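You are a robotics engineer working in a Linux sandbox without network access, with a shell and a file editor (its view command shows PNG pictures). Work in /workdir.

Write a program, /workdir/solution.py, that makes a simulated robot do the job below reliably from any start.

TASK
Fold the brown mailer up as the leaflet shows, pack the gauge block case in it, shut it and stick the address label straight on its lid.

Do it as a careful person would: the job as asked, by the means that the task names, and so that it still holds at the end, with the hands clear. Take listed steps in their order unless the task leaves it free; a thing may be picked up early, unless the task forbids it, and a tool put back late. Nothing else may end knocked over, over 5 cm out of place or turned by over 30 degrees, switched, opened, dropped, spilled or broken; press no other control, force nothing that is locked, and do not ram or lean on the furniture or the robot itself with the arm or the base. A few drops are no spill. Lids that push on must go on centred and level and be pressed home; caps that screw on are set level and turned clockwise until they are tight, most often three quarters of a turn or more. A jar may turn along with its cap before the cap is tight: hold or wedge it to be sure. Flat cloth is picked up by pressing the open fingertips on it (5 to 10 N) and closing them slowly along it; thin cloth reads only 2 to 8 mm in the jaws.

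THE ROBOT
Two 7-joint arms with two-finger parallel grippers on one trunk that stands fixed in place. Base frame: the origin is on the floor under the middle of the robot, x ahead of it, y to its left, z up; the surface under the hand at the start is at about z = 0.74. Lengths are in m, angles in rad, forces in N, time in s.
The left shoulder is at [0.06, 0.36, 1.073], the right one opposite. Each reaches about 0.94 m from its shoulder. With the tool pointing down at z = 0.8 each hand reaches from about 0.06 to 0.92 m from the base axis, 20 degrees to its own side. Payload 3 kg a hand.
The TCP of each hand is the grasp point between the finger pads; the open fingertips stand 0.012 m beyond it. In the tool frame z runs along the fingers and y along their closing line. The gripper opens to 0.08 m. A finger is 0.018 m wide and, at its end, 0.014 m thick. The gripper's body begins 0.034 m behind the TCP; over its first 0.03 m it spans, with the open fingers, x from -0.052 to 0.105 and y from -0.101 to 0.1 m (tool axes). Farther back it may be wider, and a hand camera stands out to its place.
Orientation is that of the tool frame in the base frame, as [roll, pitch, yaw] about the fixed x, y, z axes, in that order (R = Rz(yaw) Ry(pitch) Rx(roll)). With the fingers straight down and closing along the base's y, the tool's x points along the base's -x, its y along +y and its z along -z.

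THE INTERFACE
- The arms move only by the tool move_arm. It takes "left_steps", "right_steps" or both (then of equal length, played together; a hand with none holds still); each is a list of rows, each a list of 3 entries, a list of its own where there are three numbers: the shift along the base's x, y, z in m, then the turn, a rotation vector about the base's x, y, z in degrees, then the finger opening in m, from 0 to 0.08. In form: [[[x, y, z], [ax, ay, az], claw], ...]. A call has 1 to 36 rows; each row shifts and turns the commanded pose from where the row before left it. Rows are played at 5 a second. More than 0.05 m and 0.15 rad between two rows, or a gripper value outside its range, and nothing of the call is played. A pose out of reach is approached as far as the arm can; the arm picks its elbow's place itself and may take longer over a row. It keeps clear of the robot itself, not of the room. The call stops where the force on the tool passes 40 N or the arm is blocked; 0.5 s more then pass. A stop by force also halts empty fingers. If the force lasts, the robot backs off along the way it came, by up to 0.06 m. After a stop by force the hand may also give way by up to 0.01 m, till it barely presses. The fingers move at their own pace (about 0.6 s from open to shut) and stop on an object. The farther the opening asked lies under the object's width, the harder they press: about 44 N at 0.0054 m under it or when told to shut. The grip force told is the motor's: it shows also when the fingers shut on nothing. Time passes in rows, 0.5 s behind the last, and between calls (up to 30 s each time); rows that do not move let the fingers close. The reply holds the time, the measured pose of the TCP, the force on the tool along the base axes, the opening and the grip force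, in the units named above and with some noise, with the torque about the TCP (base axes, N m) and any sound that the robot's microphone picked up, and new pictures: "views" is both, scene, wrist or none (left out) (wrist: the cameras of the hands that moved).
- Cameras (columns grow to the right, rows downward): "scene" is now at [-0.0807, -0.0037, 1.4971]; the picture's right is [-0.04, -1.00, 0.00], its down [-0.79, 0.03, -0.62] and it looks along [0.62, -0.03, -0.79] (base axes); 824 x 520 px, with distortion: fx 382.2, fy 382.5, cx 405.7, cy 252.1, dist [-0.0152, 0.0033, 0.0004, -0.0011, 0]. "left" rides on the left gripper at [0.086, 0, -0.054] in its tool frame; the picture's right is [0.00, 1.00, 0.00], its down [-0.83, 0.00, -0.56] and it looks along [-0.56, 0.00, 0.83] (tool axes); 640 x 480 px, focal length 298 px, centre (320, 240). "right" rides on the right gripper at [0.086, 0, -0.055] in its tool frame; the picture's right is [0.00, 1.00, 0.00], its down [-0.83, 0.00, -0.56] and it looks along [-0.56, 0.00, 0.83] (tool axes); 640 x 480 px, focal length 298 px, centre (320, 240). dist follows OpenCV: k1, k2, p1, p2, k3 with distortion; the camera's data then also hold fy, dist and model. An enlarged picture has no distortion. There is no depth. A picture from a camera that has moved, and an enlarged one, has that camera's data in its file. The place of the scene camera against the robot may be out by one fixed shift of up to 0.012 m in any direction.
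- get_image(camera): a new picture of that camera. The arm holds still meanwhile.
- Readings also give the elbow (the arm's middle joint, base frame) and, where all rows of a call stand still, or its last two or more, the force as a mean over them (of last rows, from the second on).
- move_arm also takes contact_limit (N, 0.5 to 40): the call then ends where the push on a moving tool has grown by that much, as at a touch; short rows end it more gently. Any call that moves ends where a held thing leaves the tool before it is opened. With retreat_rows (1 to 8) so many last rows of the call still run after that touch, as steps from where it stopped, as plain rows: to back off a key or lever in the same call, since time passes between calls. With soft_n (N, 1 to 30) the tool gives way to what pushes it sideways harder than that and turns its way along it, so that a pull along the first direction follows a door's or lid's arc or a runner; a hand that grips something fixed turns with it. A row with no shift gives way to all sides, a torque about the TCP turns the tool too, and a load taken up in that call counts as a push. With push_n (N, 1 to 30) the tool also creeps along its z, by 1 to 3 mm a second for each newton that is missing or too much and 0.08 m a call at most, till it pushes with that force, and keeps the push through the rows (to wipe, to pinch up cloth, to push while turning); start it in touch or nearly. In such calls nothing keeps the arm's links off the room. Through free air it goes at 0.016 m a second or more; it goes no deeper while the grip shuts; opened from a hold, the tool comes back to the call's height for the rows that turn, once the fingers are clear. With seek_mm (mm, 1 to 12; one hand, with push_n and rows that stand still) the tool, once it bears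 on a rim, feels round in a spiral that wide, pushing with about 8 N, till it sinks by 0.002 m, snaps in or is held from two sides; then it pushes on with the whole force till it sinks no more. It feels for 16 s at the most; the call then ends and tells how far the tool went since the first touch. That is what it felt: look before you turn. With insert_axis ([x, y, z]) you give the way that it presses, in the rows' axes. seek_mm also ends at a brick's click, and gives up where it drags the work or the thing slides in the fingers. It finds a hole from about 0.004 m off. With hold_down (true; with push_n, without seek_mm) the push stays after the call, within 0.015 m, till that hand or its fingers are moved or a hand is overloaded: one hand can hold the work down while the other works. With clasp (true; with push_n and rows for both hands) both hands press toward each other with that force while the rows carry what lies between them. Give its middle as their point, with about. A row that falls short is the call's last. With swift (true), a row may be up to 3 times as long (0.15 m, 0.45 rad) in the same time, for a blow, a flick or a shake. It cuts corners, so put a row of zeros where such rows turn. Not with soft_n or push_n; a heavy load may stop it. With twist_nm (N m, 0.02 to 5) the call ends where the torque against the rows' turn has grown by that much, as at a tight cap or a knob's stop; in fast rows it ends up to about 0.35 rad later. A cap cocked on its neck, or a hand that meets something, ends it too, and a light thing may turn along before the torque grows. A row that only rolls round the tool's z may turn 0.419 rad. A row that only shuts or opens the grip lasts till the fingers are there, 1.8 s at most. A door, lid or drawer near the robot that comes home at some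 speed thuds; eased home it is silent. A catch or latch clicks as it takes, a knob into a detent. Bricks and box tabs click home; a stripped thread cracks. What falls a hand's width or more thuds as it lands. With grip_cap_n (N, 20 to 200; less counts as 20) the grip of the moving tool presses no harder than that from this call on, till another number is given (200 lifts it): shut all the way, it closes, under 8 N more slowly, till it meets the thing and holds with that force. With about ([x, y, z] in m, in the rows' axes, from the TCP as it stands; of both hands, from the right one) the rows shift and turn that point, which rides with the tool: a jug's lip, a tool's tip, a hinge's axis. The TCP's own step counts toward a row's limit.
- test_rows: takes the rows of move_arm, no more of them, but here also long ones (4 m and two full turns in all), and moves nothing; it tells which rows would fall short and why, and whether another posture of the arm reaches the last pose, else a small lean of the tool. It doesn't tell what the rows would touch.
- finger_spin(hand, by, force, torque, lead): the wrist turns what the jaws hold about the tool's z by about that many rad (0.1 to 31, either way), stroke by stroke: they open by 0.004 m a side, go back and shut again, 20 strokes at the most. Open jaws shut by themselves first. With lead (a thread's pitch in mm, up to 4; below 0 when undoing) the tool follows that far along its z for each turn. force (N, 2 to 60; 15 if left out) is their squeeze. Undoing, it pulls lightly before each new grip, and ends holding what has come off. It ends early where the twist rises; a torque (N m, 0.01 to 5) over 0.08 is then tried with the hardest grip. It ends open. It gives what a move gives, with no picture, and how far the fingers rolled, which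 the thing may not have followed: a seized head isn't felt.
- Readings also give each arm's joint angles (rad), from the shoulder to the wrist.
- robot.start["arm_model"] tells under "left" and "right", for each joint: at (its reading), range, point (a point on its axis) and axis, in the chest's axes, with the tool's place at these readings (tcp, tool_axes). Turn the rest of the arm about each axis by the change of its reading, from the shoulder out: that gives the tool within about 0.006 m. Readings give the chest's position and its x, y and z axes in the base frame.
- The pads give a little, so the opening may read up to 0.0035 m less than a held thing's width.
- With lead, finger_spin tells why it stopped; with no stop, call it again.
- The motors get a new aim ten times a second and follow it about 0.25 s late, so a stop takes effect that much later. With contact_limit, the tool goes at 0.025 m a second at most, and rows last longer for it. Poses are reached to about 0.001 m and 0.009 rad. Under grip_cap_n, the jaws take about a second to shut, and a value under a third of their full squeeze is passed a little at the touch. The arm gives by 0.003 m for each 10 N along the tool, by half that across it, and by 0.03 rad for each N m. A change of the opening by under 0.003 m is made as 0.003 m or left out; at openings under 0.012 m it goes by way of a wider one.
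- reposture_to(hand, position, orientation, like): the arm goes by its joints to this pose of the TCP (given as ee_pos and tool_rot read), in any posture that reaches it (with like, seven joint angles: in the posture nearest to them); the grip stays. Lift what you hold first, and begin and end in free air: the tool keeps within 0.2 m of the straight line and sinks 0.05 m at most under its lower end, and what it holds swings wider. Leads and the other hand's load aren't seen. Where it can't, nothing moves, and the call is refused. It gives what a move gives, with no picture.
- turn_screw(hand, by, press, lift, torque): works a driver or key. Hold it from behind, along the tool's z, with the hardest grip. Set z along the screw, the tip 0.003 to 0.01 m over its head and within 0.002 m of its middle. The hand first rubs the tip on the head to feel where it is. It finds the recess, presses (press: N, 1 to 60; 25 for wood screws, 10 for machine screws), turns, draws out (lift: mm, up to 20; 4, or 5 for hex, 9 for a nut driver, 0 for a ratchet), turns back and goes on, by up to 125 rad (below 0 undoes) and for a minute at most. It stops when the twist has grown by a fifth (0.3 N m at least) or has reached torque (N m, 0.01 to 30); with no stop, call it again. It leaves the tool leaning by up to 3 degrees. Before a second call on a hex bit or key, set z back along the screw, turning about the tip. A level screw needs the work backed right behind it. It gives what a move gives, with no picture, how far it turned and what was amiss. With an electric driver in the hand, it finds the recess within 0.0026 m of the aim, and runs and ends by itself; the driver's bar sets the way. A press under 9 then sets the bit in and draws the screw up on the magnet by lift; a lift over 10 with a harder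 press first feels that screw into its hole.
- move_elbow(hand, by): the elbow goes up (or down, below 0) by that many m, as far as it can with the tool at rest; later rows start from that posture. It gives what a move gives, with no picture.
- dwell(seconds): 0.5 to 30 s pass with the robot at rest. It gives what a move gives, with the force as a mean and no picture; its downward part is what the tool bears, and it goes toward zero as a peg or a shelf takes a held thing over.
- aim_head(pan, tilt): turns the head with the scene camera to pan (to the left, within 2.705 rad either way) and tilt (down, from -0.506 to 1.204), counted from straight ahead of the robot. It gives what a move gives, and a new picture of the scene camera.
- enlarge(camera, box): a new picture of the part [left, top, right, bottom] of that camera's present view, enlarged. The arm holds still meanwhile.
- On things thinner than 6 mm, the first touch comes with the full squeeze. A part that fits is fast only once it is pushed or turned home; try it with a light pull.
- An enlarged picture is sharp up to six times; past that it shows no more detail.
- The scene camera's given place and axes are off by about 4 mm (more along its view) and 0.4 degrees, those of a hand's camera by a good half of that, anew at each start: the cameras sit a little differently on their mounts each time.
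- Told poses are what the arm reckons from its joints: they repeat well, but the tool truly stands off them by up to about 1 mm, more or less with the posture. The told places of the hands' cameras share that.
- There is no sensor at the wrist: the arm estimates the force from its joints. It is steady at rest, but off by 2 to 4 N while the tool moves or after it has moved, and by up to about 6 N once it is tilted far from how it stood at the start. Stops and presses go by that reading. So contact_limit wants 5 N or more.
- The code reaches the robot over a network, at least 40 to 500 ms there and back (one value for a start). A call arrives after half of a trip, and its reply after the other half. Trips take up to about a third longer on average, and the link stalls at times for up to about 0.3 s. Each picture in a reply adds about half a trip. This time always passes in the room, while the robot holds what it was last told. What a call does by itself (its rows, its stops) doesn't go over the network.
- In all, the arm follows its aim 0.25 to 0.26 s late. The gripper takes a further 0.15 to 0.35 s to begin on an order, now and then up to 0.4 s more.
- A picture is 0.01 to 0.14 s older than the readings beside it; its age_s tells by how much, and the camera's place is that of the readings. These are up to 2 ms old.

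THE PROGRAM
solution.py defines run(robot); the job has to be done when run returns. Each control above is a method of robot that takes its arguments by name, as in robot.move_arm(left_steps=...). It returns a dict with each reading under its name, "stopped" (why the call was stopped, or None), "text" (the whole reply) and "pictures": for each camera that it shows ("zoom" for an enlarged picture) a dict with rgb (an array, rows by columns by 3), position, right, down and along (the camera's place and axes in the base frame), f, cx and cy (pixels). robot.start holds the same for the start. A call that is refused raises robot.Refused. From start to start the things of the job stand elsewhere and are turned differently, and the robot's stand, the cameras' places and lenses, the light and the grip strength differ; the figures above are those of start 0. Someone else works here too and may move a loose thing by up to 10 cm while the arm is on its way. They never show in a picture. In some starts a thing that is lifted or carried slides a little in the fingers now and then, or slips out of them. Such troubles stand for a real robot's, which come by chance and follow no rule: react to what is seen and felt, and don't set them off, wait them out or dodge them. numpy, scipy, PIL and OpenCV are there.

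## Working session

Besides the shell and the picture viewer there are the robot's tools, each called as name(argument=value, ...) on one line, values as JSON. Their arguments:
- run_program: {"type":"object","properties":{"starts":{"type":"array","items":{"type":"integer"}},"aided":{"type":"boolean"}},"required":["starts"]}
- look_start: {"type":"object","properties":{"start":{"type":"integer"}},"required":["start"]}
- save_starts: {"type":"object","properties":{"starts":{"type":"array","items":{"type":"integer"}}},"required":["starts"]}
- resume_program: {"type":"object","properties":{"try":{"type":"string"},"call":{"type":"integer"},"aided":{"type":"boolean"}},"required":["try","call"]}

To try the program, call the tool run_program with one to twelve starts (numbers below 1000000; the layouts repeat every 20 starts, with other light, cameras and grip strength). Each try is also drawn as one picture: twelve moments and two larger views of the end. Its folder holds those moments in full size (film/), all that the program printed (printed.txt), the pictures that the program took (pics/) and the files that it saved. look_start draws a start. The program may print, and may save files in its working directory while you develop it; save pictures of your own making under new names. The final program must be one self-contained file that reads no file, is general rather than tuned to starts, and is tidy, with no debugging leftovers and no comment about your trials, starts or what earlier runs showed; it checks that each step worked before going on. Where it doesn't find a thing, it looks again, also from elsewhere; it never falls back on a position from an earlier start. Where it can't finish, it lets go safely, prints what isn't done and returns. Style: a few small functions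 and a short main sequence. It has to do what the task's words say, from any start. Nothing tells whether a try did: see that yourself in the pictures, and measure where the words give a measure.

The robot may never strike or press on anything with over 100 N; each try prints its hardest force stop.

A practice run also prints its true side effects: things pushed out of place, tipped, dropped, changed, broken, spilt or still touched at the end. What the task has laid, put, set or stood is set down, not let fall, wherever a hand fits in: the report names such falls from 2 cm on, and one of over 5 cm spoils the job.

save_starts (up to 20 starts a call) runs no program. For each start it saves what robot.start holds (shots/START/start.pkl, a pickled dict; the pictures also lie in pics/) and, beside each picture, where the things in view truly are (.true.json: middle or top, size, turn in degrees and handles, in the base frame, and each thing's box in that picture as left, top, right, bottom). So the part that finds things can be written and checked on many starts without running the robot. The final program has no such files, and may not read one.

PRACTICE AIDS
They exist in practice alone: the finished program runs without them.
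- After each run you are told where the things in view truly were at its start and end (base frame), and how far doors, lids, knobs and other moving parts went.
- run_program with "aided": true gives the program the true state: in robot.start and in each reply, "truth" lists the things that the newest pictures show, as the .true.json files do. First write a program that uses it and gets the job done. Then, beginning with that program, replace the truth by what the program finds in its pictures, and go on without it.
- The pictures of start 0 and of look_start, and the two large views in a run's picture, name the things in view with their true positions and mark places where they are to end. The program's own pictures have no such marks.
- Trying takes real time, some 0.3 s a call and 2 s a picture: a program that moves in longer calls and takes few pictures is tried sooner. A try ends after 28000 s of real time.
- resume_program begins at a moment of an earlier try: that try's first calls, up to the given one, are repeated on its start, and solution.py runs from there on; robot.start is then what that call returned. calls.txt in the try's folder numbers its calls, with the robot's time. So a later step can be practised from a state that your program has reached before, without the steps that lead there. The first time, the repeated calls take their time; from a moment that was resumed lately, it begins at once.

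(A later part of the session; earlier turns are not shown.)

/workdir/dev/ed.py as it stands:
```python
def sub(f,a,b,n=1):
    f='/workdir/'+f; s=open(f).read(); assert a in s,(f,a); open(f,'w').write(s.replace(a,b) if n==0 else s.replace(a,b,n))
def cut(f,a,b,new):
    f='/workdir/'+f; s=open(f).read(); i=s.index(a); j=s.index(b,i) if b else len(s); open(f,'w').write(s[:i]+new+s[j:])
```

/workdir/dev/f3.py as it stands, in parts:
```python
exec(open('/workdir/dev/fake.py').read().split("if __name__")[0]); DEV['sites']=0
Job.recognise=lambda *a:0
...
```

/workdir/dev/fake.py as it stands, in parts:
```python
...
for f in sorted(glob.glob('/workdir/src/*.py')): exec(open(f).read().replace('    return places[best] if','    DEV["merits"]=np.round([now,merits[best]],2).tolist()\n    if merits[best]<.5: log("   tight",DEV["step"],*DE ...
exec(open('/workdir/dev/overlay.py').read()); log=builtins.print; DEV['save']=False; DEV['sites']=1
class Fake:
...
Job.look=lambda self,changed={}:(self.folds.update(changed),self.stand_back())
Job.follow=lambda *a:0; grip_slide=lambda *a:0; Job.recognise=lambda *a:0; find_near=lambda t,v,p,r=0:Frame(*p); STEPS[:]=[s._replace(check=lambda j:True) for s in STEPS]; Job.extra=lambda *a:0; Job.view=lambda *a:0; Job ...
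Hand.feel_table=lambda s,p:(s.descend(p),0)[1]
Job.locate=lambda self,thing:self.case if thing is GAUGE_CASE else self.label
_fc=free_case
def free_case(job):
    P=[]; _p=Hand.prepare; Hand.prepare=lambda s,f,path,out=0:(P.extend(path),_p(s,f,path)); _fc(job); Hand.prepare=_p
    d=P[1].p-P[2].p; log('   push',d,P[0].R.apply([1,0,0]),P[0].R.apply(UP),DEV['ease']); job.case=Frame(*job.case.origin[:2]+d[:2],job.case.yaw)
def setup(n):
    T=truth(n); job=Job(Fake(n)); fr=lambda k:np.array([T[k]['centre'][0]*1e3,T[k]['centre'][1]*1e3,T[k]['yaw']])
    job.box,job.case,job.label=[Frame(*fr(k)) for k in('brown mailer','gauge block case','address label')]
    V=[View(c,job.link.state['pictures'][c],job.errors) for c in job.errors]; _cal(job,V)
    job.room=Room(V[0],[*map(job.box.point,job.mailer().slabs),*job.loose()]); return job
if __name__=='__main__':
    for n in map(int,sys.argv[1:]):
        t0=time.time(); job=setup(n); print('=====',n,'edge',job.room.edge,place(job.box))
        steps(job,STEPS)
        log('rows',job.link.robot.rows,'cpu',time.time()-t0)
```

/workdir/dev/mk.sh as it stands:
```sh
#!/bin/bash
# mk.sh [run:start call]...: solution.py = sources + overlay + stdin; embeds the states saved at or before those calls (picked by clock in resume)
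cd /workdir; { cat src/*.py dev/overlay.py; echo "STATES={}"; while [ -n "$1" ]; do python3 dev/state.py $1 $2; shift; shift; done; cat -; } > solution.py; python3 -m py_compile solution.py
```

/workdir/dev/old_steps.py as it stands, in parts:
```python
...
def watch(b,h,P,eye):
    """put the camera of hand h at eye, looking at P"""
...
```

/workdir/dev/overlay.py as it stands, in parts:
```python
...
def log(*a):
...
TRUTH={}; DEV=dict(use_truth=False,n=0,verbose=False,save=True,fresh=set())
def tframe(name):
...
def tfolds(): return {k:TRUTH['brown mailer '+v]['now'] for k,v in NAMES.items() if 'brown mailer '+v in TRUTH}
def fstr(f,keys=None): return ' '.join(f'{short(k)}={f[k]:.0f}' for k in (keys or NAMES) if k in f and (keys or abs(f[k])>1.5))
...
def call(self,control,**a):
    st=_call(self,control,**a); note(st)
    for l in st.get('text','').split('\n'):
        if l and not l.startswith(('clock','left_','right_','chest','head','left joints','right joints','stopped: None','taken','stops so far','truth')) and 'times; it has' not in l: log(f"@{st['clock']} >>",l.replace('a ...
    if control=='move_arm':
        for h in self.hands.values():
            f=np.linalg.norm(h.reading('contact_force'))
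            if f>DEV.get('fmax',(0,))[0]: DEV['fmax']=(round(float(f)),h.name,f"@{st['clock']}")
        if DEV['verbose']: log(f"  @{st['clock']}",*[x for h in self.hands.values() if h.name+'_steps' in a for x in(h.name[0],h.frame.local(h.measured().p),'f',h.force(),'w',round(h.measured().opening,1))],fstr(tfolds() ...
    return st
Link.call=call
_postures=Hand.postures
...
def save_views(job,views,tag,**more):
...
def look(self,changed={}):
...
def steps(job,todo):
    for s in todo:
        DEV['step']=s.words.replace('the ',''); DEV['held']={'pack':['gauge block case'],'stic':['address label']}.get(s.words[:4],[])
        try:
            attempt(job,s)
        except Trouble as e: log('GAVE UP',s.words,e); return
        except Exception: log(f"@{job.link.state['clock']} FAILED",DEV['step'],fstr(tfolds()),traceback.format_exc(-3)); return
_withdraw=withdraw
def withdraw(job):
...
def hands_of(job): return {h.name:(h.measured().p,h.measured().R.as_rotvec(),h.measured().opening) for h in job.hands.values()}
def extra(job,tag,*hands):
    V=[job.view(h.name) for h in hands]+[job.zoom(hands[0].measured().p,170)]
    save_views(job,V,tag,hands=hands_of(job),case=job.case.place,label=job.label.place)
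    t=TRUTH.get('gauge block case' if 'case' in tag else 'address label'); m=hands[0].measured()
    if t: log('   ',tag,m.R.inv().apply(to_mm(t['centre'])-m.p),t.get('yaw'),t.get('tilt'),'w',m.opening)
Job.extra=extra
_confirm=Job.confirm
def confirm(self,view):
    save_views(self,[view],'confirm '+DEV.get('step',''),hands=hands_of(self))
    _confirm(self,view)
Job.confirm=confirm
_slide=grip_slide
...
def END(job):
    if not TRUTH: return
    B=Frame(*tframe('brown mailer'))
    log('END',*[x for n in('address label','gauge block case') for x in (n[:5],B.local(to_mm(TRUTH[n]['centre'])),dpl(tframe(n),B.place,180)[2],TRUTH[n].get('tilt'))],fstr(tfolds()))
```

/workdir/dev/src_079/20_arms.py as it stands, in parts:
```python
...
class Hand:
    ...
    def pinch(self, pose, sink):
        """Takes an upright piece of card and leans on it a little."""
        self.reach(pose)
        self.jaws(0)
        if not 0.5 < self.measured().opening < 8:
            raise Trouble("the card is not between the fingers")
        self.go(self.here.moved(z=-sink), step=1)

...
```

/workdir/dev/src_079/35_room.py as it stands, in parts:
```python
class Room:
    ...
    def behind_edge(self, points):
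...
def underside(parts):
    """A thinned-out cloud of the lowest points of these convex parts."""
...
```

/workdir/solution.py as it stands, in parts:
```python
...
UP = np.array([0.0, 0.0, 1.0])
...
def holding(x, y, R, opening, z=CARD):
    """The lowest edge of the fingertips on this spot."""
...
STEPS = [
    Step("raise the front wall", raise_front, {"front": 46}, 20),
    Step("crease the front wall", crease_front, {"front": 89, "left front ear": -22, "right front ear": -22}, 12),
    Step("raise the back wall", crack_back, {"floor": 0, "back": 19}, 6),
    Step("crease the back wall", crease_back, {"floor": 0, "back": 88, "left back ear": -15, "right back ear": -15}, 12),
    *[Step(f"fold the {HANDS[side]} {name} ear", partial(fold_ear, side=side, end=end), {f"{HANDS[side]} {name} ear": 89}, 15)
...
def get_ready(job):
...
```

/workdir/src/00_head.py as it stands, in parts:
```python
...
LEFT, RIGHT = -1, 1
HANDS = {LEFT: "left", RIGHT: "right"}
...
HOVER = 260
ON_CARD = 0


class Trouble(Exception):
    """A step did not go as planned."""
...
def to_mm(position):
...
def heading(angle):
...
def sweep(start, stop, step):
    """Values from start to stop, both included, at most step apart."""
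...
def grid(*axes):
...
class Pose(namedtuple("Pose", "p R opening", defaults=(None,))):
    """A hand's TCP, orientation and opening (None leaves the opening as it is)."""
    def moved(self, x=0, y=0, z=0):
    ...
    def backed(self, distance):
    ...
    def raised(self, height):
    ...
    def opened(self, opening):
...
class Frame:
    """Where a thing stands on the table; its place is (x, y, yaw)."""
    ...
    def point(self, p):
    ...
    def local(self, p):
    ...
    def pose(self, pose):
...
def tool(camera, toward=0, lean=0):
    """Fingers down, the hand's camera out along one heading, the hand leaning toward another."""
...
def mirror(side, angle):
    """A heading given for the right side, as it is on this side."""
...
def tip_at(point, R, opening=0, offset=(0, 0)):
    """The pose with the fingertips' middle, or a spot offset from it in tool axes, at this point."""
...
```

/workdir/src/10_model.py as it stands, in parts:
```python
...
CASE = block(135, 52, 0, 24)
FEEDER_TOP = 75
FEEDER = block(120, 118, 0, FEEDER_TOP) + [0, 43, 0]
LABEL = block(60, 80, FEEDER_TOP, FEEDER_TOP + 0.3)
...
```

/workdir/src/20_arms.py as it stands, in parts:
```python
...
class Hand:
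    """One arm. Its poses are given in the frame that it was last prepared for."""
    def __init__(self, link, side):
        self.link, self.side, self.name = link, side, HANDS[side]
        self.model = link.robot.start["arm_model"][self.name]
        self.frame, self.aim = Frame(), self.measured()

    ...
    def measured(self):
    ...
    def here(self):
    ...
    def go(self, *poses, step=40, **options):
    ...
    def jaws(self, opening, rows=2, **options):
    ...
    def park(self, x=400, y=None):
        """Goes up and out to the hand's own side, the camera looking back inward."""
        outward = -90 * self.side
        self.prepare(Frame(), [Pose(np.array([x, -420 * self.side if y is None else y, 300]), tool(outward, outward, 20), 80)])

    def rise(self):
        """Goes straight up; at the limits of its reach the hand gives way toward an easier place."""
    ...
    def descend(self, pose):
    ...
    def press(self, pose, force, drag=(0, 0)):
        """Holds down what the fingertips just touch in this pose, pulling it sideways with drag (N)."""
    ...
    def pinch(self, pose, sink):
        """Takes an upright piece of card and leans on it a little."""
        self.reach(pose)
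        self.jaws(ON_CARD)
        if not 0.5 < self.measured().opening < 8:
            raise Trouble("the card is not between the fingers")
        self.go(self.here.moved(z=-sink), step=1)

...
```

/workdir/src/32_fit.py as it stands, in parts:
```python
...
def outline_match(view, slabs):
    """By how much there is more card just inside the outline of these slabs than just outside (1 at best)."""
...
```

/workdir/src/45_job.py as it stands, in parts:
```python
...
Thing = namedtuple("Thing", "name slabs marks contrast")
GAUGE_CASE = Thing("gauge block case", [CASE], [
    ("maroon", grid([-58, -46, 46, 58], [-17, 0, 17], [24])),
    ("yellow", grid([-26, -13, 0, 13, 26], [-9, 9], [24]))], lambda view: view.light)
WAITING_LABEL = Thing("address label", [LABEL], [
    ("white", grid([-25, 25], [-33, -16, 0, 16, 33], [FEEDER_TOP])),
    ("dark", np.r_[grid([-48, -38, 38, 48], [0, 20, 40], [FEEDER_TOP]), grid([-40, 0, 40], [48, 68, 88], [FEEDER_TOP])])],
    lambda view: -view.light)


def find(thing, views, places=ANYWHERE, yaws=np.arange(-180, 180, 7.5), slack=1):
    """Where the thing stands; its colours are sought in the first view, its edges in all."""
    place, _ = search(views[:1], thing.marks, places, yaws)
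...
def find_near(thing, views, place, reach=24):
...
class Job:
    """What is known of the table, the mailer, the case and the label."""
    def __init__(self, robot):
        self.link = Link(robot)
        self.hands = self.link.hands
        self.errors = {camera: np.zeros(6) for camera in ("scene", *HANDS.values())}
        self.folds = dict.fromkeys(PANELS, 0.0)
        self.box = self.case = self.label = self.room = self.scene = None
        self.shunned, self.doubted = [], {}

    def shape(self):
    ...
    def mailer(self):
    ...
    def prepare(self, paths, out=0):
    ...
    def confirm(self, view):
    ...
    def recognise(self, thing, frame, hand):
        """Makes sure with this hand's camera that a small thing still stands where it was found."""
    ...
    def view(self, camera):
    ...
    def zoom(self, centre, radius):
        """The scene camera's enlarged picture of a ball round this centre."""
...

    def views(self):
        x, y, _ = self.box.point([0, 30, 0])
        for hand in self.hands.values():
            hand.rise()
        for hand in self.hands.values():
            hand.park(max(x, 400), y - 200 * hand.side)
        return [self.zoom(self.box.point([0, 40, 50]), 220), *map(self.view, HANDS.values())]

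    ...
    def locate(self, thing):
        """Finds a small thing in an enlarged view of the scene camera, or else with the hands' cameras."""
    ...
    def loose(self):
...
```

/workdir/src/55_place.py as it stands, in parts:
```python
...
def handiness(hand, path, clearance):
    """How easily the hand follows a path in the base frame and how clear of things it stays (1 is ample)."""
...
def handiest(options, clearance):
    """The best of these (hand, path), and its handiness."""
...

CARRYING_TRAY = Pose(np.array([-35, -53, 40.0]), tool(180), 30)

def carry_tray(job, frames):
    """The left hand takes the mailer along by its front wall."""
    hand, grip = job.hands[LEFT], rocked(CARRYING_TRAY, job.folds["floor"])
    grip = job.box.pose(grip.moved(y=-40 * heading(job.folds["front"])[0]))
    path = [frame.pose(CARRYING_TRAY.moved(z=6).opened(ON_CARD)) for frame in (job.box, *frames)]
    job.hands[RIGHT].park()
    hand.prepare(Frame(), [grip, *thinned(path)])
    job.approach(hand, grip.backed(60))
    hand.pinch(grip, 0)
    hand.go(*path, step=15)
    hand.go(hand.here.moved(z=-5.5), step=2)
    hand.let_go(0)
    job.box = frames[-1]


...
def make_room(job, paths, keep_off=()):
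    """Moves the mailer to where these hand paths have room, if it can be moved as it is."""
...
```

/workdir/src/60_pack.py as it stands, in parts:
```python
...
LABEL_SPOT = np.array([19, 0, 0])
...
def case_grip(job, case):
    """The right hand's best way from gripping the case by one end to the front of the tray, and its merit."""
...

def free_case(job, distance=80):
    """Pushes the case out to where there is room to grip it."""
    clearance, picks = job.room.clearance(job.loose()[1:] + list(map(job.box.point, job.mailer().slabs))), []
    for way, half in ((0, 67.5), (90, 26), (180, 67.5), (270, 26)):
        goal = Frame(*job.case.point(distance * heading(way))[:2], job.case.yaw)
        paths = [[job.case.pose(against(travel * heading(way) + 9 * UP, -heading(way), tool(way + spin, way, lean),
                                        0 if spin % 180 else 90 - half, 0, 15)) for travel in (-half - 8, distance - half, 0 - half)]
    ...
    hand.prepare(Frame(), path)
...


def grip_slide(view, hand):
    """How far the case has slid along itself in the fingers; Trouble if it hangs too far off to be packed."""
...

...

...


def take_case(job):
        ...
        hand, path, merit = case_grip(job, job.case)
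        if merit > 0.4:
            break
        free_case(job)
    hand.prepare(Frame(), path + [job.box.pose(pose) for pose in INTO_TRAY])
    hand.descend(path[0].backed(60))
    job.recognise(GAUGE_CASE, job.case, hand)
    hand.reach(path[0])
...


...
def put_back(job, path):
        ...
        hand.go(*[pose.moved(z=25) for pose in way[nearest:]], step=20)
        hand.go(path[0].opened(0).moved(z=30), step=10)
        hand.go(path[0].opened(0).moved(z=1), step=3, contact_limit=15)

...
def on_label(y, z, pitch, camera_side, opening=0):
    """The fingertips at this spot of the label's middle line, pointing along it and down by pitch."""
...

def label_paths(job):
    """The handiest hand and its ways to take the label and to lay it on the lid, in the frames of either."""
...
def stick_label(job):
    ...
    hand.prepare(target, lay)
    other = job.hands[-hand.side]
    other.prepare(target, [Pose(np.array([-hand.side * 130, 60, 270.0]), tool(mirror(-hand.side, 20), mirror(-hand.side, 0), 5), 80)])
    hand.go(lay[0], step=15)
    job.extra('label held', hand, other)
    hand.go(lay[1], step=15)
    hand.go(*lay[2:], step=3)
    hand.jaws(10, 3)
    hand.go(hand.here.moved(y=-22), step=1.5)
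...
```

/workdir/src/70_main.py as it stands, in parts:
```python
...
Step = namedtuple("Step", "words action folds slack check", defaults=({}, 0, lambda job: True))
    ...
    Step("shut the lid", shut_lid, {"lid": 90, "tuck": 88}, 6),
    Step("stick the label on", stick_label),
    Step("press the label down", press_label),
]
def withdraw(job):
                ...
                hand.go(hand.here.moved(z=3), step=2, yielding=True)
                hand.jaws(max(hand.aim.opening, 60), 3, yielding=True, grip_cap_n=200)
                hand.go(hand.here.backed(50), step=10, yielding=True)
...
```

```bash
cd /workdir; for f in $(ls runs/0[67]*/*/log.txt runs/08[0-2]*/*/log.txt runs/0[67]*/log.txt runs/08[0-2]*/log.txt 2>/dev/null); do grep -A3 "BOX JUMP" $f | cut -c1-170 | sed "s|^|$(echo $f | cut -d/ -f2) |"; done | head -50; echo; grep -h -A3 "STUCK" $(find runs/083* -name log.txt) | grep -v "^--" | cut -c1-100 | head -48
```

```text
078_start4 @753.9 BOX JUMP [0.507, -0.046, 0.741] -91.00 -> [0.507, -0.055, 0.766] -91.00 [0.4545, 0.0332, 0.9998] [0.4834, -0.1241, 0.8182]
078_start4 @755.9 BOX JUMP [0.507, -0.055, 0.766] -91.00 -> [0.443, -0.071, 0.927] -67.00 [0.4547, 0.0334, 0.9998] [0.483, -0.125, 0.9997]
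078_start4 @761.2 BOX JUMP [0.444, -0.07, 0.927] -67.00 -> [0.463, -0.121, 0.794] -72.00 [0.5399, 0.159, 1.0403] [0.4833, -0.1244, 1.0]
078_start4 @761.2 >> heard: thud
078_start4 @764.6 look roll right wall true [ 463. -121.  -72.] FW=88 BW=88 LBE=89 LFE=89 LOW=89 LWT=82 LIW=97 RBE=88 RFE=88 ROW=51 RWT=20 RIW=73 | err [ 47.  80. -19.] ROW-51 RWT-2
078_start4 @776.6 >> stopped in row 4 (left hand): the force on the tool passed its limit at 49 N (the readings are from after the stop); the commanded pose is now the mea
078_start4 --
078_start4 @803.8 BOX JUMP [0.466, -0.128, 0.794] -72.00 -> [0.468, -0.137, 0.794] -73.00 [0.3962, -0.083, 0.8113] [0.5297, -0.3997, 1.0001]
078_start4 @803.8 >> stopped in row 4 (left hand): the force on the tool passed its limit at 59 N (the readings are from after the stop); the commanded pose is now the mea
078_start4 PRINT Trying to roll the right wall: stopped in row 4 (left hand): the force on the tool passed its limit at 59 N (the readings are from after the stop); the commanded po
078_start4    at roll_side:906 pinch:364 reach:338 FW=88 BW=90 LBE=89 LFE=89 LOW=90 LWT=82 LIW=97 RBE=88 RFE=88 ROW=51 RWT=20 RIW=73 [ 469. -137.  -73.] [-64.9 -52.8  72. ] [-0.1 -1
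078_start4 --
078_start4 @830.8 BOX JUMP [0.469, -0.137, 0.794] -73.00 -> [0.473, -0.145, 0.794] -73.00 [0.3996, -0.0915, 0.8126] [0.5275, -0.4094, 1.0]
078_start4 @830.8 >> stopped in row 4 (left hand): the force on the tool passed its limit at 52 N (the readings are from after the stop); the commanded pose is now the mea
078_start4 PRINT Trying to roll the right wall: stopped in row 4 (left hand): the force on the tool passed its limit at 52 N (the readings are from after the stop); the commanded po
078_start4    at roll_side:906 pinch:364 reach:338 FW=88 BW=90 LBE=89 LFE=89 LOW=90 LWT=82 LIW=97 RBE=88 RFE=88 ROW=51 RWT=20 RIW=73 [ 473. -145.  -73.] [-64.  -53.   72.7] [0.2 1.2
079_start22 @436.5 BOX JUMP [0.571, -0.04, 0.742] -90.00 -> [0.559, -0.038, 0.764] -91.00 [0.5281, -0.0042, 0.8403] [0.4004, -0.4199, 1.0395]
079_start22 @438.3 BOX JUMP [0.559, -0.038, 0.764] -91.00 -> [0.552, -0.037, 0.742] -91.00 [0.5288, -0.0044, 0.9996] [0.4006, -0.4198, 1.0395]
079_start22 @492.7 fold right front ear: RFE=89 err [0.9 0.5 0.2] F 21
079_start22 @568.9 fold left back ear: LBE=88 err [ 0.6  0.2 -0.3] F 23
079_start22 @619.6 fold left front ear: LFE=89 err [0.6 0.2 0.4] F 22
079_start23 @586.9 BOX JUMP [0.52, -0.019, 0.742] -111.00 -> [0.509, -0.015, 0.766] -110.00 [0.4935, 0.0281, 0.8406] [0.3999, -0.4199, 1.0399]
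079_start23 @588.8 BOX JUMP [0.509, -0.015, 0.766] -110.00 -> [0.501, -0.012, 0.741] -110.00 [0.4937, 0.0277, 1.0005] [0.4, -0.42, 1.0398]
079_start23 @647.5 fold left front ear: LFE=90 err [ 0.9 -1.   0.1] F 21
079_start23 @733.4 >> stopped in row 18 (left hand): the held thing left the tool
079_start23 @754.6 >> heard: click, click
079_start25 @620.6 BOX JUMP [0.46, 0.126, 0.742] -90.00 -> [0.45, 0.126, 0.742] -90.00 [0.4174, 0.1616, 0.8403] [0.4, -0.4198, 1.0397]
079_start25 @682.0 fold left back ear: LBE=88 err [ 0.4  1.1 -0.2] F 22
079_start25    ease fold left front ear left -0.49 36
079_start25 PRINT Trying to fold the left front ear: reposture_to was refused: it found no way there; nothing moved
079_start29 @396.9 BOX JUMP [0.511, -0.045, 0.742] -69.00 -> [0.506, -0.046, 0.783] -69.00 [0.4584, -0.0248, 0.8406] [0.4005, -0.4201, 1.0404]
079_start29 @398.7 BOX JUMP [0.506, -0.046, 0.783] -69.00 -> [0.494, -0.048, 0.779] -72.00 [0.4588, -0.0248, 1.0007] [0.4005, -0.4202, 1.0404]
079_start29 @398.7 >> heard: thud
079_start29 @400.2 BOX JUMP [0.494, -0.048, 0.779] -72.00 -> [0.519, -0.04, 0.794] -72.00 [0.4586, -0.0251, 1.0005] [0.4004, -0.4202, 1.0404]
079_start29    low share [591.3 -31.5 -67.4] 0.10 FW=61 BW=116 LBE=-12 LFE=-20 RBE=89 RFE=-19
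079_start29    low share [553.5  35.8 -17.2] 0.09 FW=91 BW=152 LBE=-12 LFE=-20 RBE=89 RFE=-19
079_start29    low share [553.   33.2 -16.8] 0.08 FW=91 BW=152 LBE=-12 LFE=-20 RBE=89 RFE=-19
079_start34 @1043.0 BOX JUMP [0.48, -0.023, 0.742] -69.00 -> [0.533, -0.001, 0.742] -64.00 [0.3998, 0.4199, 1.0402] [0.4786, -0.0381, 0.8945]
079_start34 @1043.0 >> stopped in row 32 (right hand): force at 40 N 
079_start34 PRINT Trying to fold the tuck flap: stopped in row 32 (right hand): the force on the tool passed its limit at 40 N (
079_start34    at fold_tuck:1110 FW=90 BW=90 L=49 TF=2 LBE=89 LFE=89 LOW=89 LWT=88 LIW=91 LLW=94 RBE=89 RFE=89 ROW=89 RWT=86 RIW=93 RLW=92 [532.  -1. -64.] [-442.2   83.8  300.2] [-0
079_start34 @1047.3 BOX JUMP [0.532, -0.001, 0.742] -64.00 -> [0.522, 0.008, 0.742] -70.00 [0.3995, 0.4198, 1.0404] [0.4758, -0.0384, 0.9001]
079_start34 @1055.2 MOVED label feeder [0.599, 0.139, 0.777] -88.00 -> [0.602, 0.142, 0.777] -87.00 0 [0.3999, 0.42, 1.0402] [0.3996, -0.4196, 1.0406]
079_start34 @1075.8 fold tuck flap: TF=1 err [ 0.8  0.6 -0.2] BW90+15 L26-27 TF1+24 LFE89+11 0.64 F 16
079_start34    OVERRIDE
079_start34 @1108.4 BOX JUMP [0.522, 0.009, 0.741] -70.00 -> [0.514, 0.005, 0.741] -71.00 [0.4001, 0.42, 1.0404] [0.529, -0.0, 0.9182]
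079_start34 @1117.2 fold tuck flap: TF=1 err [ 0.7  0.6 -0. ] LBE89+10 LFE89+9 F 5
079_start34    OVERRIDE
079_start34 @1150.5 BOX JUMP [0.517, 0.004, 0.741] -71.00 -> [0.509, 0.002, 0.741] -71.00 [0.4, 0.4202, 1.04] [0.5207, -0.003, 0.9172]
079_start34 @1159.3 fold tuck flap: TF=1 err [ 0.6  1.  -0.3] LBE89+10 LFE89+9 F 4

STUCK 1.60 2.90 2.90 -11.33 [-1.4  0.4 -1.8]
 down [-0.2 -0.1 -0.4]
 narrower 6.06
 held [1.7 0.5 1.6] FW=86 LFE=-15 RFE=-15
STUCK 1.60 2.90 2.90 -11.43 [ 0.4  1.1 -0.9]
 down [-0.6  0.9  0.2]
 narrower 6.08
 held [-0.2  1.   0.8] FW=86 LFE=-15 RFE=-15
STUCK 0 2.60 2.60 -11.31 [ 1.6 -1.3  0.6]
 down [-1.9  2.1 12.5]
 narrower 3.00
STUCK 0 2.60 2.60 12.99 [ 0.4 -0.9  1.9]
 down [ 0.  -0.1  0.3]
 narrower -6.06
 held [-0.3  0.  -1.3] FW=87 LFE=-20 RFE=-20
STUCK 1.60 2.90 2.90 -10.14 [-1.6  0.7  2.2]
 down [-0.6 -0.2  0.3]
 narrower 6.08
 held [-0.2  0.1 -0.7] FW=87 LFE=-20 RFE=-20
STUCK 0.60 2.60 2.60 -11.03 [-0.2  0.7  0.2]
 down [-1.2  3.5 12.4]
 narrower 3.26
pinch 1.60 3.00 5.30 [ 0.   0.4 -0.5]
STUCK 0.60 2.70 2.70 13.10 [ 0.4 -0.3  0.3]
 down [-0.4  1.2 -0.9]
 narrower -4.99
 held [ 0.   1.3 -1.3] FW=86 LFE=-18 RFE=-18
STUCK 1.60 2.90 2.90 -10.94 [ 0.3  0.4 -0.3]
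 down [ 0.  -0.4 -1.5]
 narrower 6.02
 held [-0.4 -1.  -0.3] FW=86 LFE=-19 RFE=-19
STUCK 0.60 2.50 2.50 12.66 [-0.3 -0.5 -0.3]
 down [0.3 0.6 1.7]
 narrower -6.08
 held [0.3 1.4 0.8] FW=86 LFE=-19 RFE=-19
STUCK 1.60 3.10 3.10 7.72 [-0.8  0.3  1.2]
 down [ 0.8  0.6 -0.1]
 narrower 0.00
0 2.8/2.8 2.8/2.8 2.8/2.8 2.8/2.8 2.8/2.8 2.8/2.8 2.8/2.8 2.8/2.8
STUCK 0 2.70 2.70 -7.02 [ 1.9 -0.6 -0.3]
 down [0.2 0.9 1.1]
 narrower 3.00
0 2.7/2.7 2.7/2.7 2.7/2.7! 2.7/2.7 2.7/2.7 2.7/2.7 2.7/2.7 2.7/2.7
```

```bash
cd /workdir; rm -rf dev/src_084; cp -r src dev/src_084; python3 - <<'E'
import sys; sys.path.insert(0,'dev')
from ed import *
sub('src/00_head.py','ON_CARD = 0\n','')
sub('src/20_arms.py','self.jaws(ON_CARD)','self.jaws(0)')
sub('src/50_steps.py','opened(ON_CARD)','opened(0)')
sub('src/55_place.py','opened(ON_CARD)','opened(0)')
sub('src/20_arms.py','self.frame, self.aim = Frame(), self.measured()','self.frame, self.aim, self.laden = Frame(), self.measured(), False')
sub('src/20_arms.py','''        outward = -90 * self.side
        self.prepare(Frame(), [Pose(np.array([x, -420 * self.side if y is None else y, 300]), tool(outward, outward, 20), 80)])
''','''        outward, spot = -90 * self.side, np.array([x, -420 * self.side if y is None else y, 300])
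        self.prepare(Frame(), [Pose(spot, tool(outward, outward, 20), 0 if self.laden else 80)])
''')
cut('src/60_pack.py','def free_case','def grip_slide','''def free_case(job):
    """Drags the case by its top to where there is room to grip it."""
    clearance, picks = job.room.clearance(job.loose()[1:] + list(map(job.box.point, job.mailer().slabs))), []
    for way, swing in grid(np.arange(0, 360, 45), [-30, 0, 30]):
        places = job.case.place + np.outer(sweep(0, 1, 0.25), [*80 * heading(way)[:2], swing])
        room = min(clearance(underside([CASE]), places[2:]).min(), job.room.behind_edge(places[-1]) - 70)
        if room > 10:
            paths = [[Frame(*place).pose(tip_at((0, 0, 24), tool(camera), opening)) for place in places]
                     for camera, opening in ((90, 80), (270, 80), (0, 24), (180, 24))]
            hand, path, merit = handiest([(job.hands[RIGHT], path) for path in paths], clearance)
            picks.append((min(merit, room / 40, 0.6) + min(case_grip(job, Frame(*places[-1]))[2], 0.8) / 2, merit, path))
    _, merit, path = max(picks, key=lambda pick: pick[0], default=(0, 0, None))
    if merit < 0.3:
        raise Trouble("there is no room to shift the case")
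    hand.prepare(Frame(), path)
    hand.descend(path[0].backed(60))
    job.recognise(GAUGE_CASE, job.case, hand)
    hand.press(path[0], 11)
    hand.go(*[pose.moved(z=hand.here.p[2] - pose.p[2]) for pose in path[1:]], step=5)
    hand.rise()


''')
sub('src/60_pack.py','''        free_case(job)
    hand.prepare''','''        free_case(job)
    else:
        raise Trouble("there is no room to grip the case")
    hand.prepare''')
sub('src/60_pack.py','if merit > 0.4:','if merit > 0.5:')
cut('src/60_pack.py','def label_paths',None,'''def label_spot(job):
    return Frame(*job.box.point(LABEL_SPOT)[:2], job.box.yaw)


def label_paths(job):
    """The handiest hand and its ways to take the label and to lay it on the lid, in the frames of either."""
    clearance, picks = job.room.clearance([]), []
    for hand, side, pitch in product(job.hands.values(), HANDS, (46, 54)):
        take = [on_label(y, z, pitch, side, w) for y, z, w in ((-58, 115, 30), (-58, 83, 30), (-28, 75, 30), (-28, 90, 0), (-34, 135, 0))]
        take = [on_label(20, 252, 46, side, 30), *take, on_label(20, 252, 46, side)]
        lay = [on_label(y, z, 48, side) for y, z in ((-8, 135), (-8, 106), (-8, 99), (-15, 84), (-19, 73), (-21, 66))]
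        merit = min(handiness(hand, list(map(frame.pose, path)), clearance) for frame, path in ((job.label, take), (label_spot(job), lay)))
        picks.append((min(merit, 0.7) - pitch / 80, hand, take, lay))
    return max(picks, key=lambda pick: pick[0])[1:]


def take_label(job, hand, take):
    """Pinches the label's free end and peels the rest off the feeder."""
    hand.prepare(job.label, take)
    hand.go(take[1])
    job.recognise(WAITING_LABEL, job.label, hand)
    hand.go(take[2], step=15)
    hand.go(take[3], step=5)
    hand.jaws(12, 3)
    hand.jaws(0, 3)
    hand.laden = True
    hand.go(*take[4:6], step=4)
    hand.go(take[6], step=20)


def lay_label(job, hand, lay):
    """Lays the label's far end on the lid, lowers the rest and peels the finger off, while the other hand watches."""
    side = -hand.side
    hand.prepare(label_spot(job), lay)
    job.hands[side].prepare(job.box, [Pose(np.array([side * 150, 10, 240.0]), tool(mirror(side, 10), mirror(side, 10), 12), 80)])
    hand.go(lay[0], step=15)
    job.confirm(job.view(HANDS[side]))
    hand.go(lay[1], step=15)
    hand.go(*lay[2:], step=3)
    hand.jaws(10, 3)
    hand.laden = False
    hand.go(hand.here.moved(y=-22), step=1.5)
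    hand.go(hand.here.backed(40), step=10)


def stick_label(job):
    if not any(hand.laden for hand in job.hands.values()):
        job.label = job.locate(WAITING_LABEL)
        hand, take, lay = label_paths(job)
        take_label(job, hand, take)
        job.lay_label = partial(lay_label, job, hand, lay)
    job.lay_label()


def label_on_lid(job):
    """Where the label lies on the lid; None if it is not there."""
    with suppress(Trouble):
        return find_near(STUCK_LABEL, [job.zoom(job.box.point([0, 0, LID_TOP]), 110)], label_spot(job).place)


def label_straight(job):
    label = label_on_lid(job)
    return label and abs(label.yaw - job.box.yaw) < 6 and np.all(np.abs(job.box.local(label.point(LABEL))[..., :2]) < [80, 56])


def press_label(job):
    hand, middle = job.hands[RIGHT], job.box.local((label_on_lid(job) or label_spot(job)).origin)
    dabs = [tip_at((x, y, LID_TOP - 4 - 0.05 * (52.5 - y)), tool(0)) for x, y in middle[:2] + grid([-19, 0, 19], [27, 9, -9, -27])]
    job.prepare({hand: dabs})
    hand.descend(dabs[0].raised(58))
    hand.go(*[pose for dab in dabs for pose in (dab.raised(58), dab.raised(52), dab, dab, dab, dab.raised(58))], step=6)


''')
sub('src/10_model.py','FEEDER_TOP = 75\n','LID_TOP, FEEDER_TOP = 52.6, 75\n')
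sub('src/45_job.py','''    lambda view: -view.light)
''','''    lambda view: -view.light)
STUCK_LABEL = Thing("address label", [LABEL + [0, 0, LID_TOP - FEEDER_TOP]], [
    ("white", grid([-25, 25], [-33, -16, 0, 16, 33], [LID_TOP])),
    ("card", grid([-38, 38], [-30, 0, 30], [LID_TOP]))], lambda view: view.warm)
''')
sub('src/45_job.py','self.box = self.case = self.label = self.room = self.scene = None','self.box = self.case = self.label = self.room = self.scene = self.lay_label = None')
sub('src/70_main.py','''    Step("stick the label on", stick_label),
    Step("press the label down", press_label),''','''    Step("stick the label on", stick_label, check=label_on_lid),
    Step("press the label down", press_label, {"lid": 90}, 6, label_straight),''')
sub('src/70_main.py','''                hand.jaws(max(hand.aim.opening, 60), 3''','''                hand.jaws(0 if hand.laden else max(hand.aim.opening, 60), 3''')
E
grep -n "raised" src/60_pack.py | tail -3; grep -n "def raised" -A2 src/00_head.py
```

```text
201:    hand.descend(dabs[0].raised(58))
202:    hand.go(*[pose for dab in dabs for pose in (dab.raised(58), dab.raised(52), dab, dab, dab, dab.raised(58))], step=6)
67:    def raised(self, height):
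68-        return self.moved(z=max(0, height - self.p[2]))
69-
```

```bash
cd /workdir; python3 - <<'E'
import sys; sys.path.insert(0,'dev')
from ed import *
cut('src/60_pack.py','''    hand.descend(dabs[0].raised(58))''',None,'''    hand.descend(dabs[0].moved(z=16))
    hand.go(*[dab.moved(z=z) for dab in dabs for z in (15, 9, 4, 0, 0, 0, 15)], step=15)


''')
sub('src/60_pack.py','''    side = -hand.side
    hand.prepare(label_spot(job), lay)
    job.hands[side].prepare(job.box, [Pose(np.array([side * 150, 10, 240.0]), tool(mirror(side, 10), mirror(side, 10), 12), 80)])
    hand.go(lay[0], step=15)
    job.confirm(job.view(HANDS[side]))
''','''    other = job.hands[-hand.side]
    other.park()
    hand.prepare(label_spot(job), lay)
    hand.go(lay[0], step=15)
    job.watch(other)
    job.confirm(job.view(other.name))
''')
sub('src/45_job.py','''    def views(self):
        x, y, _ = self.box.point([0, 30, 0])
        for hand in self.hands.values():
            hand.rise()
        for hand in self.hands.values():
            hand.park(max(x, 400), y - 200 * hand.side)
''','''    def watch(self, hand):
        x, y, _ = self.box.point([0, 30, 0])
        hand.park(max(x, 400), y - 200 * hand.side)

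    def views(self):
        for hand in self.hands.values():
            hand.rise()
        for hand in self.hands.values():
            self.watch(hand)
''')
sub('src/60_pack.py','''    hand.go(lay[0], step=15)
    job.watch(other)
''','''    job.watch(other)
    hand.go(lay[0], step=15)
''')
# dev
cut('dev/fake.py','_fc=free_case','def setup','''_fc=free_case
def free_case(job):
    P=[]; _p=Hand.prepare; Hand.prepare=lambda s,f,path,out=0:(P.extend(path),_p(s,f,path)); t=time.time(); _fc(job); Hand.prepare=_p
    d=P[-1].p-P[0].p; a=(P[-1].R*P[0].R.inv()).as_rotvec(degrees=True)[2]; log('   drag',d,round(a),'w',P[0].opening,'ease %.2f'%DEV['ease'],'cpu %.0f'%(time.time()-t)); job.case=Frame(*job.case.origin[:2]+d[:2],job.case.yaw+a)
''')
sub('dev/fake.py','Job.follow=lambda *a:0;','Job.follow=lambda *a:0; label_on_lid=lambda j:None;')
cut('dev/overlay.py','def extra(job','_confirm=Job.confirm','''def inhand(job,tag,hand):
    t=TRUTH.get('address label'); m=hand.measured()
    if t: log('   ',tag,hand.name,m.R.inv().apply(to_mm(t['centre'])-m.p),t.get('yaw'),round(hand.frame.yaw),t.get('tilt'),'w',m.opening)
_recognise=Job.recognise
def recognise(self,thing,frame,hand):
    _view=Job.view; V=[]; Job.view=lambda s,c:(V.append(_view(s,c)),V[-1])[1]
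    try: _recognise(self,thing,frame,hand)
    finally: Job.view=_view; save_views(self,V,'recognise '+thing.name,frame=frame.place)
Job.recognise=recognise
_lol=label_on_lid
def label_on_lid(job):
    _zoom=Job.zoom; V=[]; Job.zoom=lambda s,*a:(V.append(_zoom(s,*a)),V[-1])[1]
    try: F=_lol(job)
    finally: Job.zoom=_zoom
    save_views(job,V,'label on lid')
    log('   label on lid',F and (job.box.local(F.origin)[:2],round(F.yaw-job.box.yaw,1))); END(job); return F
_free=free_case
def free_case(job):
    _free(job); log('   dragged')
''')
sub('dev/overlay.py','''    _confirm(self,view)
''','''    for h in self.hands.values():
        if h.laden: inhand(self,'label',h)
    m=outline_match(view,map(self.box.point,self.shape().values()))
    if m<.7: log('   confirm',DEV.get('step'),float(m))
    _confirm(self,view)
''')
sub('dev/overlay.py',"""TRUTH[n].get('tilt'))],fstr(tfolds()))""","""TRUTH[n].get('tilt'))],fstr(tfolds(),['lid','tuck','front','back']))""")
E
(timeout 500 python3 dev/f3.py 0 1 2 9 13 > /tmp/a.out 2>&1 &  timeout 500 python3 dev/f3.py 14 18 19 > /tmp/b.out 2>&1;  python3 dev/fake.py 5 >> /tmp/b.out 2>&1; wait); cat /tmp/a.out /tmp/b.out | cut -c1-150
```

```text
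== 0 298.0
   tight pack case -0.5 0.44
   tight pack case 0.44 0.44
   grip [ 558. -265. -106.] cam -106 merit -0.50 ease -1.98 gaps [-28, 62, 49, 73]
   dragged
   drag [80.  0.  0.] -30 w 80 ease 1.28 cpu 5
   grip [ 638. -265. -136.] cam 44 merit 1.00 ease 1.21 gaps [39, 42, 51, 75]
   box [523.   26.7 -76.3]
== 1 398.0
   grip [ 679. -288.  -70.] cam 110 merit 0.37 ease 0.37 gaps [60, 100, 100, 100]
   dragged
   drag [80.  0.  0.] 30 w 24 ease 1.26 cpu 7
   grip [ 759. -288.  -40.] cam 140 merit 1.00 ease 1.20 gaps [81, 81, 100, 100]
   box [523.   -6.7 -72.9]
== 2 400.0
   grip [ 811. -262.  168.] cam 168 merit 0.03 ease -9.87 gaps [-9, -9, 4, 33]
   dragged
   drag [ 0. 80.  0.] 30 w 80 ease 0.61 cpu 8
   grip [ 811. -182.  198.] cam -162 merit 1.00 ease -12.51 gaps [35, 35, 52, 66]
   box [525.   10.  -72.9]
== 9 396.0
   grip [ 665. -314.  -58.] cam 122 merit 0.49 ease 0.49 gaps [92, 100, 100, 100]
   dragged
   drag [80.  0.  0.] 30 w 24 ease 1.27 cpu 6
   grip [ 745. -314.  -28.] cam 152 merit 1.00 ease 1.37 gaps [49, 49, 81, 100]
   box [521.   10.  -76.3]
== 13 250.0
   grip [ 594. -193.  -79.] cam -79 merit 0.03 ease -0.99 gaps [-9, 89, 47, 40]
   dragged
   drag [80.  0.  0.] -30 w 80 ease 1.21 cpu 6
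   grip [ 674. -193. -109.] cam -109 merit 0.85 ease -0.88 gaps [19, 100, 54, 38]
   box [425.   76.7 -72.9]
== 14 294.0
   grip [ 670. -329.   71.] cam -109 merit 0.16 ease 0.80 gaps [-4, -4, 47, 100]
   dragged
   drag [ 0. 80. -0.] -30 w 80 ease 1.22 cpu 8
   grip [ 670. -249.   41.] cam -139 merit 0.81 ease 0.81 gaps [85, 99, 100, 100]
   box [464. -20. -90.]
== 18 352.0
   grip [ 590. -266. -172.] cam 8 merit 0.16 ease 1.22 gaps [-4, 65, 100, 94]
   dragged
   drag [80.  0.  0.] 0 w 80 ease 0.95 cpu 4
   grip [ 670. -266. -172.] cam 8 merit 0.85 ease 1.22 gaps [19, 28, 50, 100]
   box [527.   60.  -79.7]
== 19 398.0
   grip [ 643. -216.  -71.] cam 109 merit -0.16 ease -0.16 gaps [11, 100, 100, 100]
   dragged
   drag [80.  0. -0.] 30 w 80 ease 1.26 cpu 6
   grip [ 723. -216.  -41.] cam 139 merit 0.90 ease 0.90 gaps [51, 85, 81, 96]
   box [563.   43.3 -72.9]
PRINT ===== 5 edge 346.0 [ 489.2  -59.7 -137.5]
   site raise front wall [ 489.2  -59.7 -137.5] -> [481.  -56.7 -96.9] -0.47 1.0
   site raise front wall [ 449.7  -87.2 -118.4] -> [471. -90. -90.] 0.48 1.0
   site fold right back ear [471. -90. -90.] -> [451.  -73.3 -86.6] 0.44 1.0
   site fold right front ear [451.  -73.3 -86.6] -> [471.   76.7 -86.6] -0.2 1.0
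   site fold left back ear [471.   76.7 -86.6] -> [471.  126.7 -90. ] 0.44 1.0
   site fold left front ear [471.  126.7 -90. ] -> [471.  -73.3 -93.4] -0.32 0.98
   site pack case [471.  -73.3 -93.4] -> [481.   -6.7 -72.9] -0.0 1.0
rows 2743 cpu 44.10086798667908
```

```bash
cd /workdir; python3 - <<'E'
import sys; sys.path.insert(0,'dev')
from ed import *
sub('src/55_place.py','tool(180), 30)','tool(180, 0, 20), 30)')
E
python3 dev/f3.py 0 | tail -3; dev/mk.sh <<'E'
def pinches(job):
    L,R=job.hands.values(); out={}; DEV['step']='pinch'; rng=np.random.default_rng(1)
    make_room(job,[(L,[CARRYING_TRAY.backed(60),CARRYING_TRAY])]); R.park()
    L.prepare(Frame(),[job.box.pose(CARRYING_TRAY)]); L.descend(job.box.pose(CARRYING_TRAY.moved(z=50)))
    for lean in(0,20,-12):
      for k in range(22):
        B=job.box=Frame(*tframe('brown mailer')); a=tfolds()['front']
        L.go(Frame(*B.place+rng.normal(size=3)*[.7,.7,.4]).pose(Pose(CARRYING_TRAY.p+[0,-40*heading(a)[0],0],tool(180,0,lean),30)),step=10)
        L.jaws(0); w=L.measured().opening; off=lambda:B.local(np.r_[tframe('brown mailer')[:2],0])[1]; o=off()
        L.jaws(30); stuck=abs(off()-o)>7; s=''
        if stuck:
            L.jaws(0,3,yielding=True); L.jaws(30,yielding=True); s='!'
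            if abs(off()-o)>7:
                s='!!'; L.jaws(12,3,yielding=True); job.box=Frame(*tframe('brown mailer')); hold=holding(55,88,tool(0,0,27),80); R.prepare(job.box,[hold],40); R.press(hold,15)
                L.jaws(30,3,yielding=True); L.go(L.here.backed(40),step=5,yielding=True); R.park()
        out.setdefault(lean,[]).append(f'{w*10:.0f}'+s)
    L.go(L.here.backed(60),step=15,yielding=True)
    for k,v in out.items(): log('OUT',k,*v)
def run(robot):
    job=Job(robot); get_ready(job); steps(job,STEPS[:2])
    try: pinches(job)
    except Exception: log(traceback.format_exc(-2)); withdraw(job)
    job.look()
    if steps(job,STEPS[2:14]) is None:
        DEV.update(verbose=True,show=['lid','tuck','front']); steps(job,STEPS[14:15]); DEV['verbose']=False; steps(job,STEPS[15:])
    withdraw(job); END(job)
E
python3 - <<'E'
import sys; sys.path.insert(0,'/workdir/dev')
from ed import *
for f in('dev/overlay.py','solution.py'):
    sub(f,"log('GAVE UP',s.words,e); return","log('GAVE UP',s.words,e); return 1")
    sub(f,"traceback.format_exc(-3)); return","traceback.format_exc(-3)); return 1")
E
python3 -m py_compile solution.py
```

```text
   drag [80.  0.  0.] -30 w 80 ease 1.28 cpu 5
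   grip [ 638. -265. -136.] cam 44 merit 1.00 ease 1.21 gaps [39, 42, 51, 75]
   box [523.   26.7 -76.3]
```

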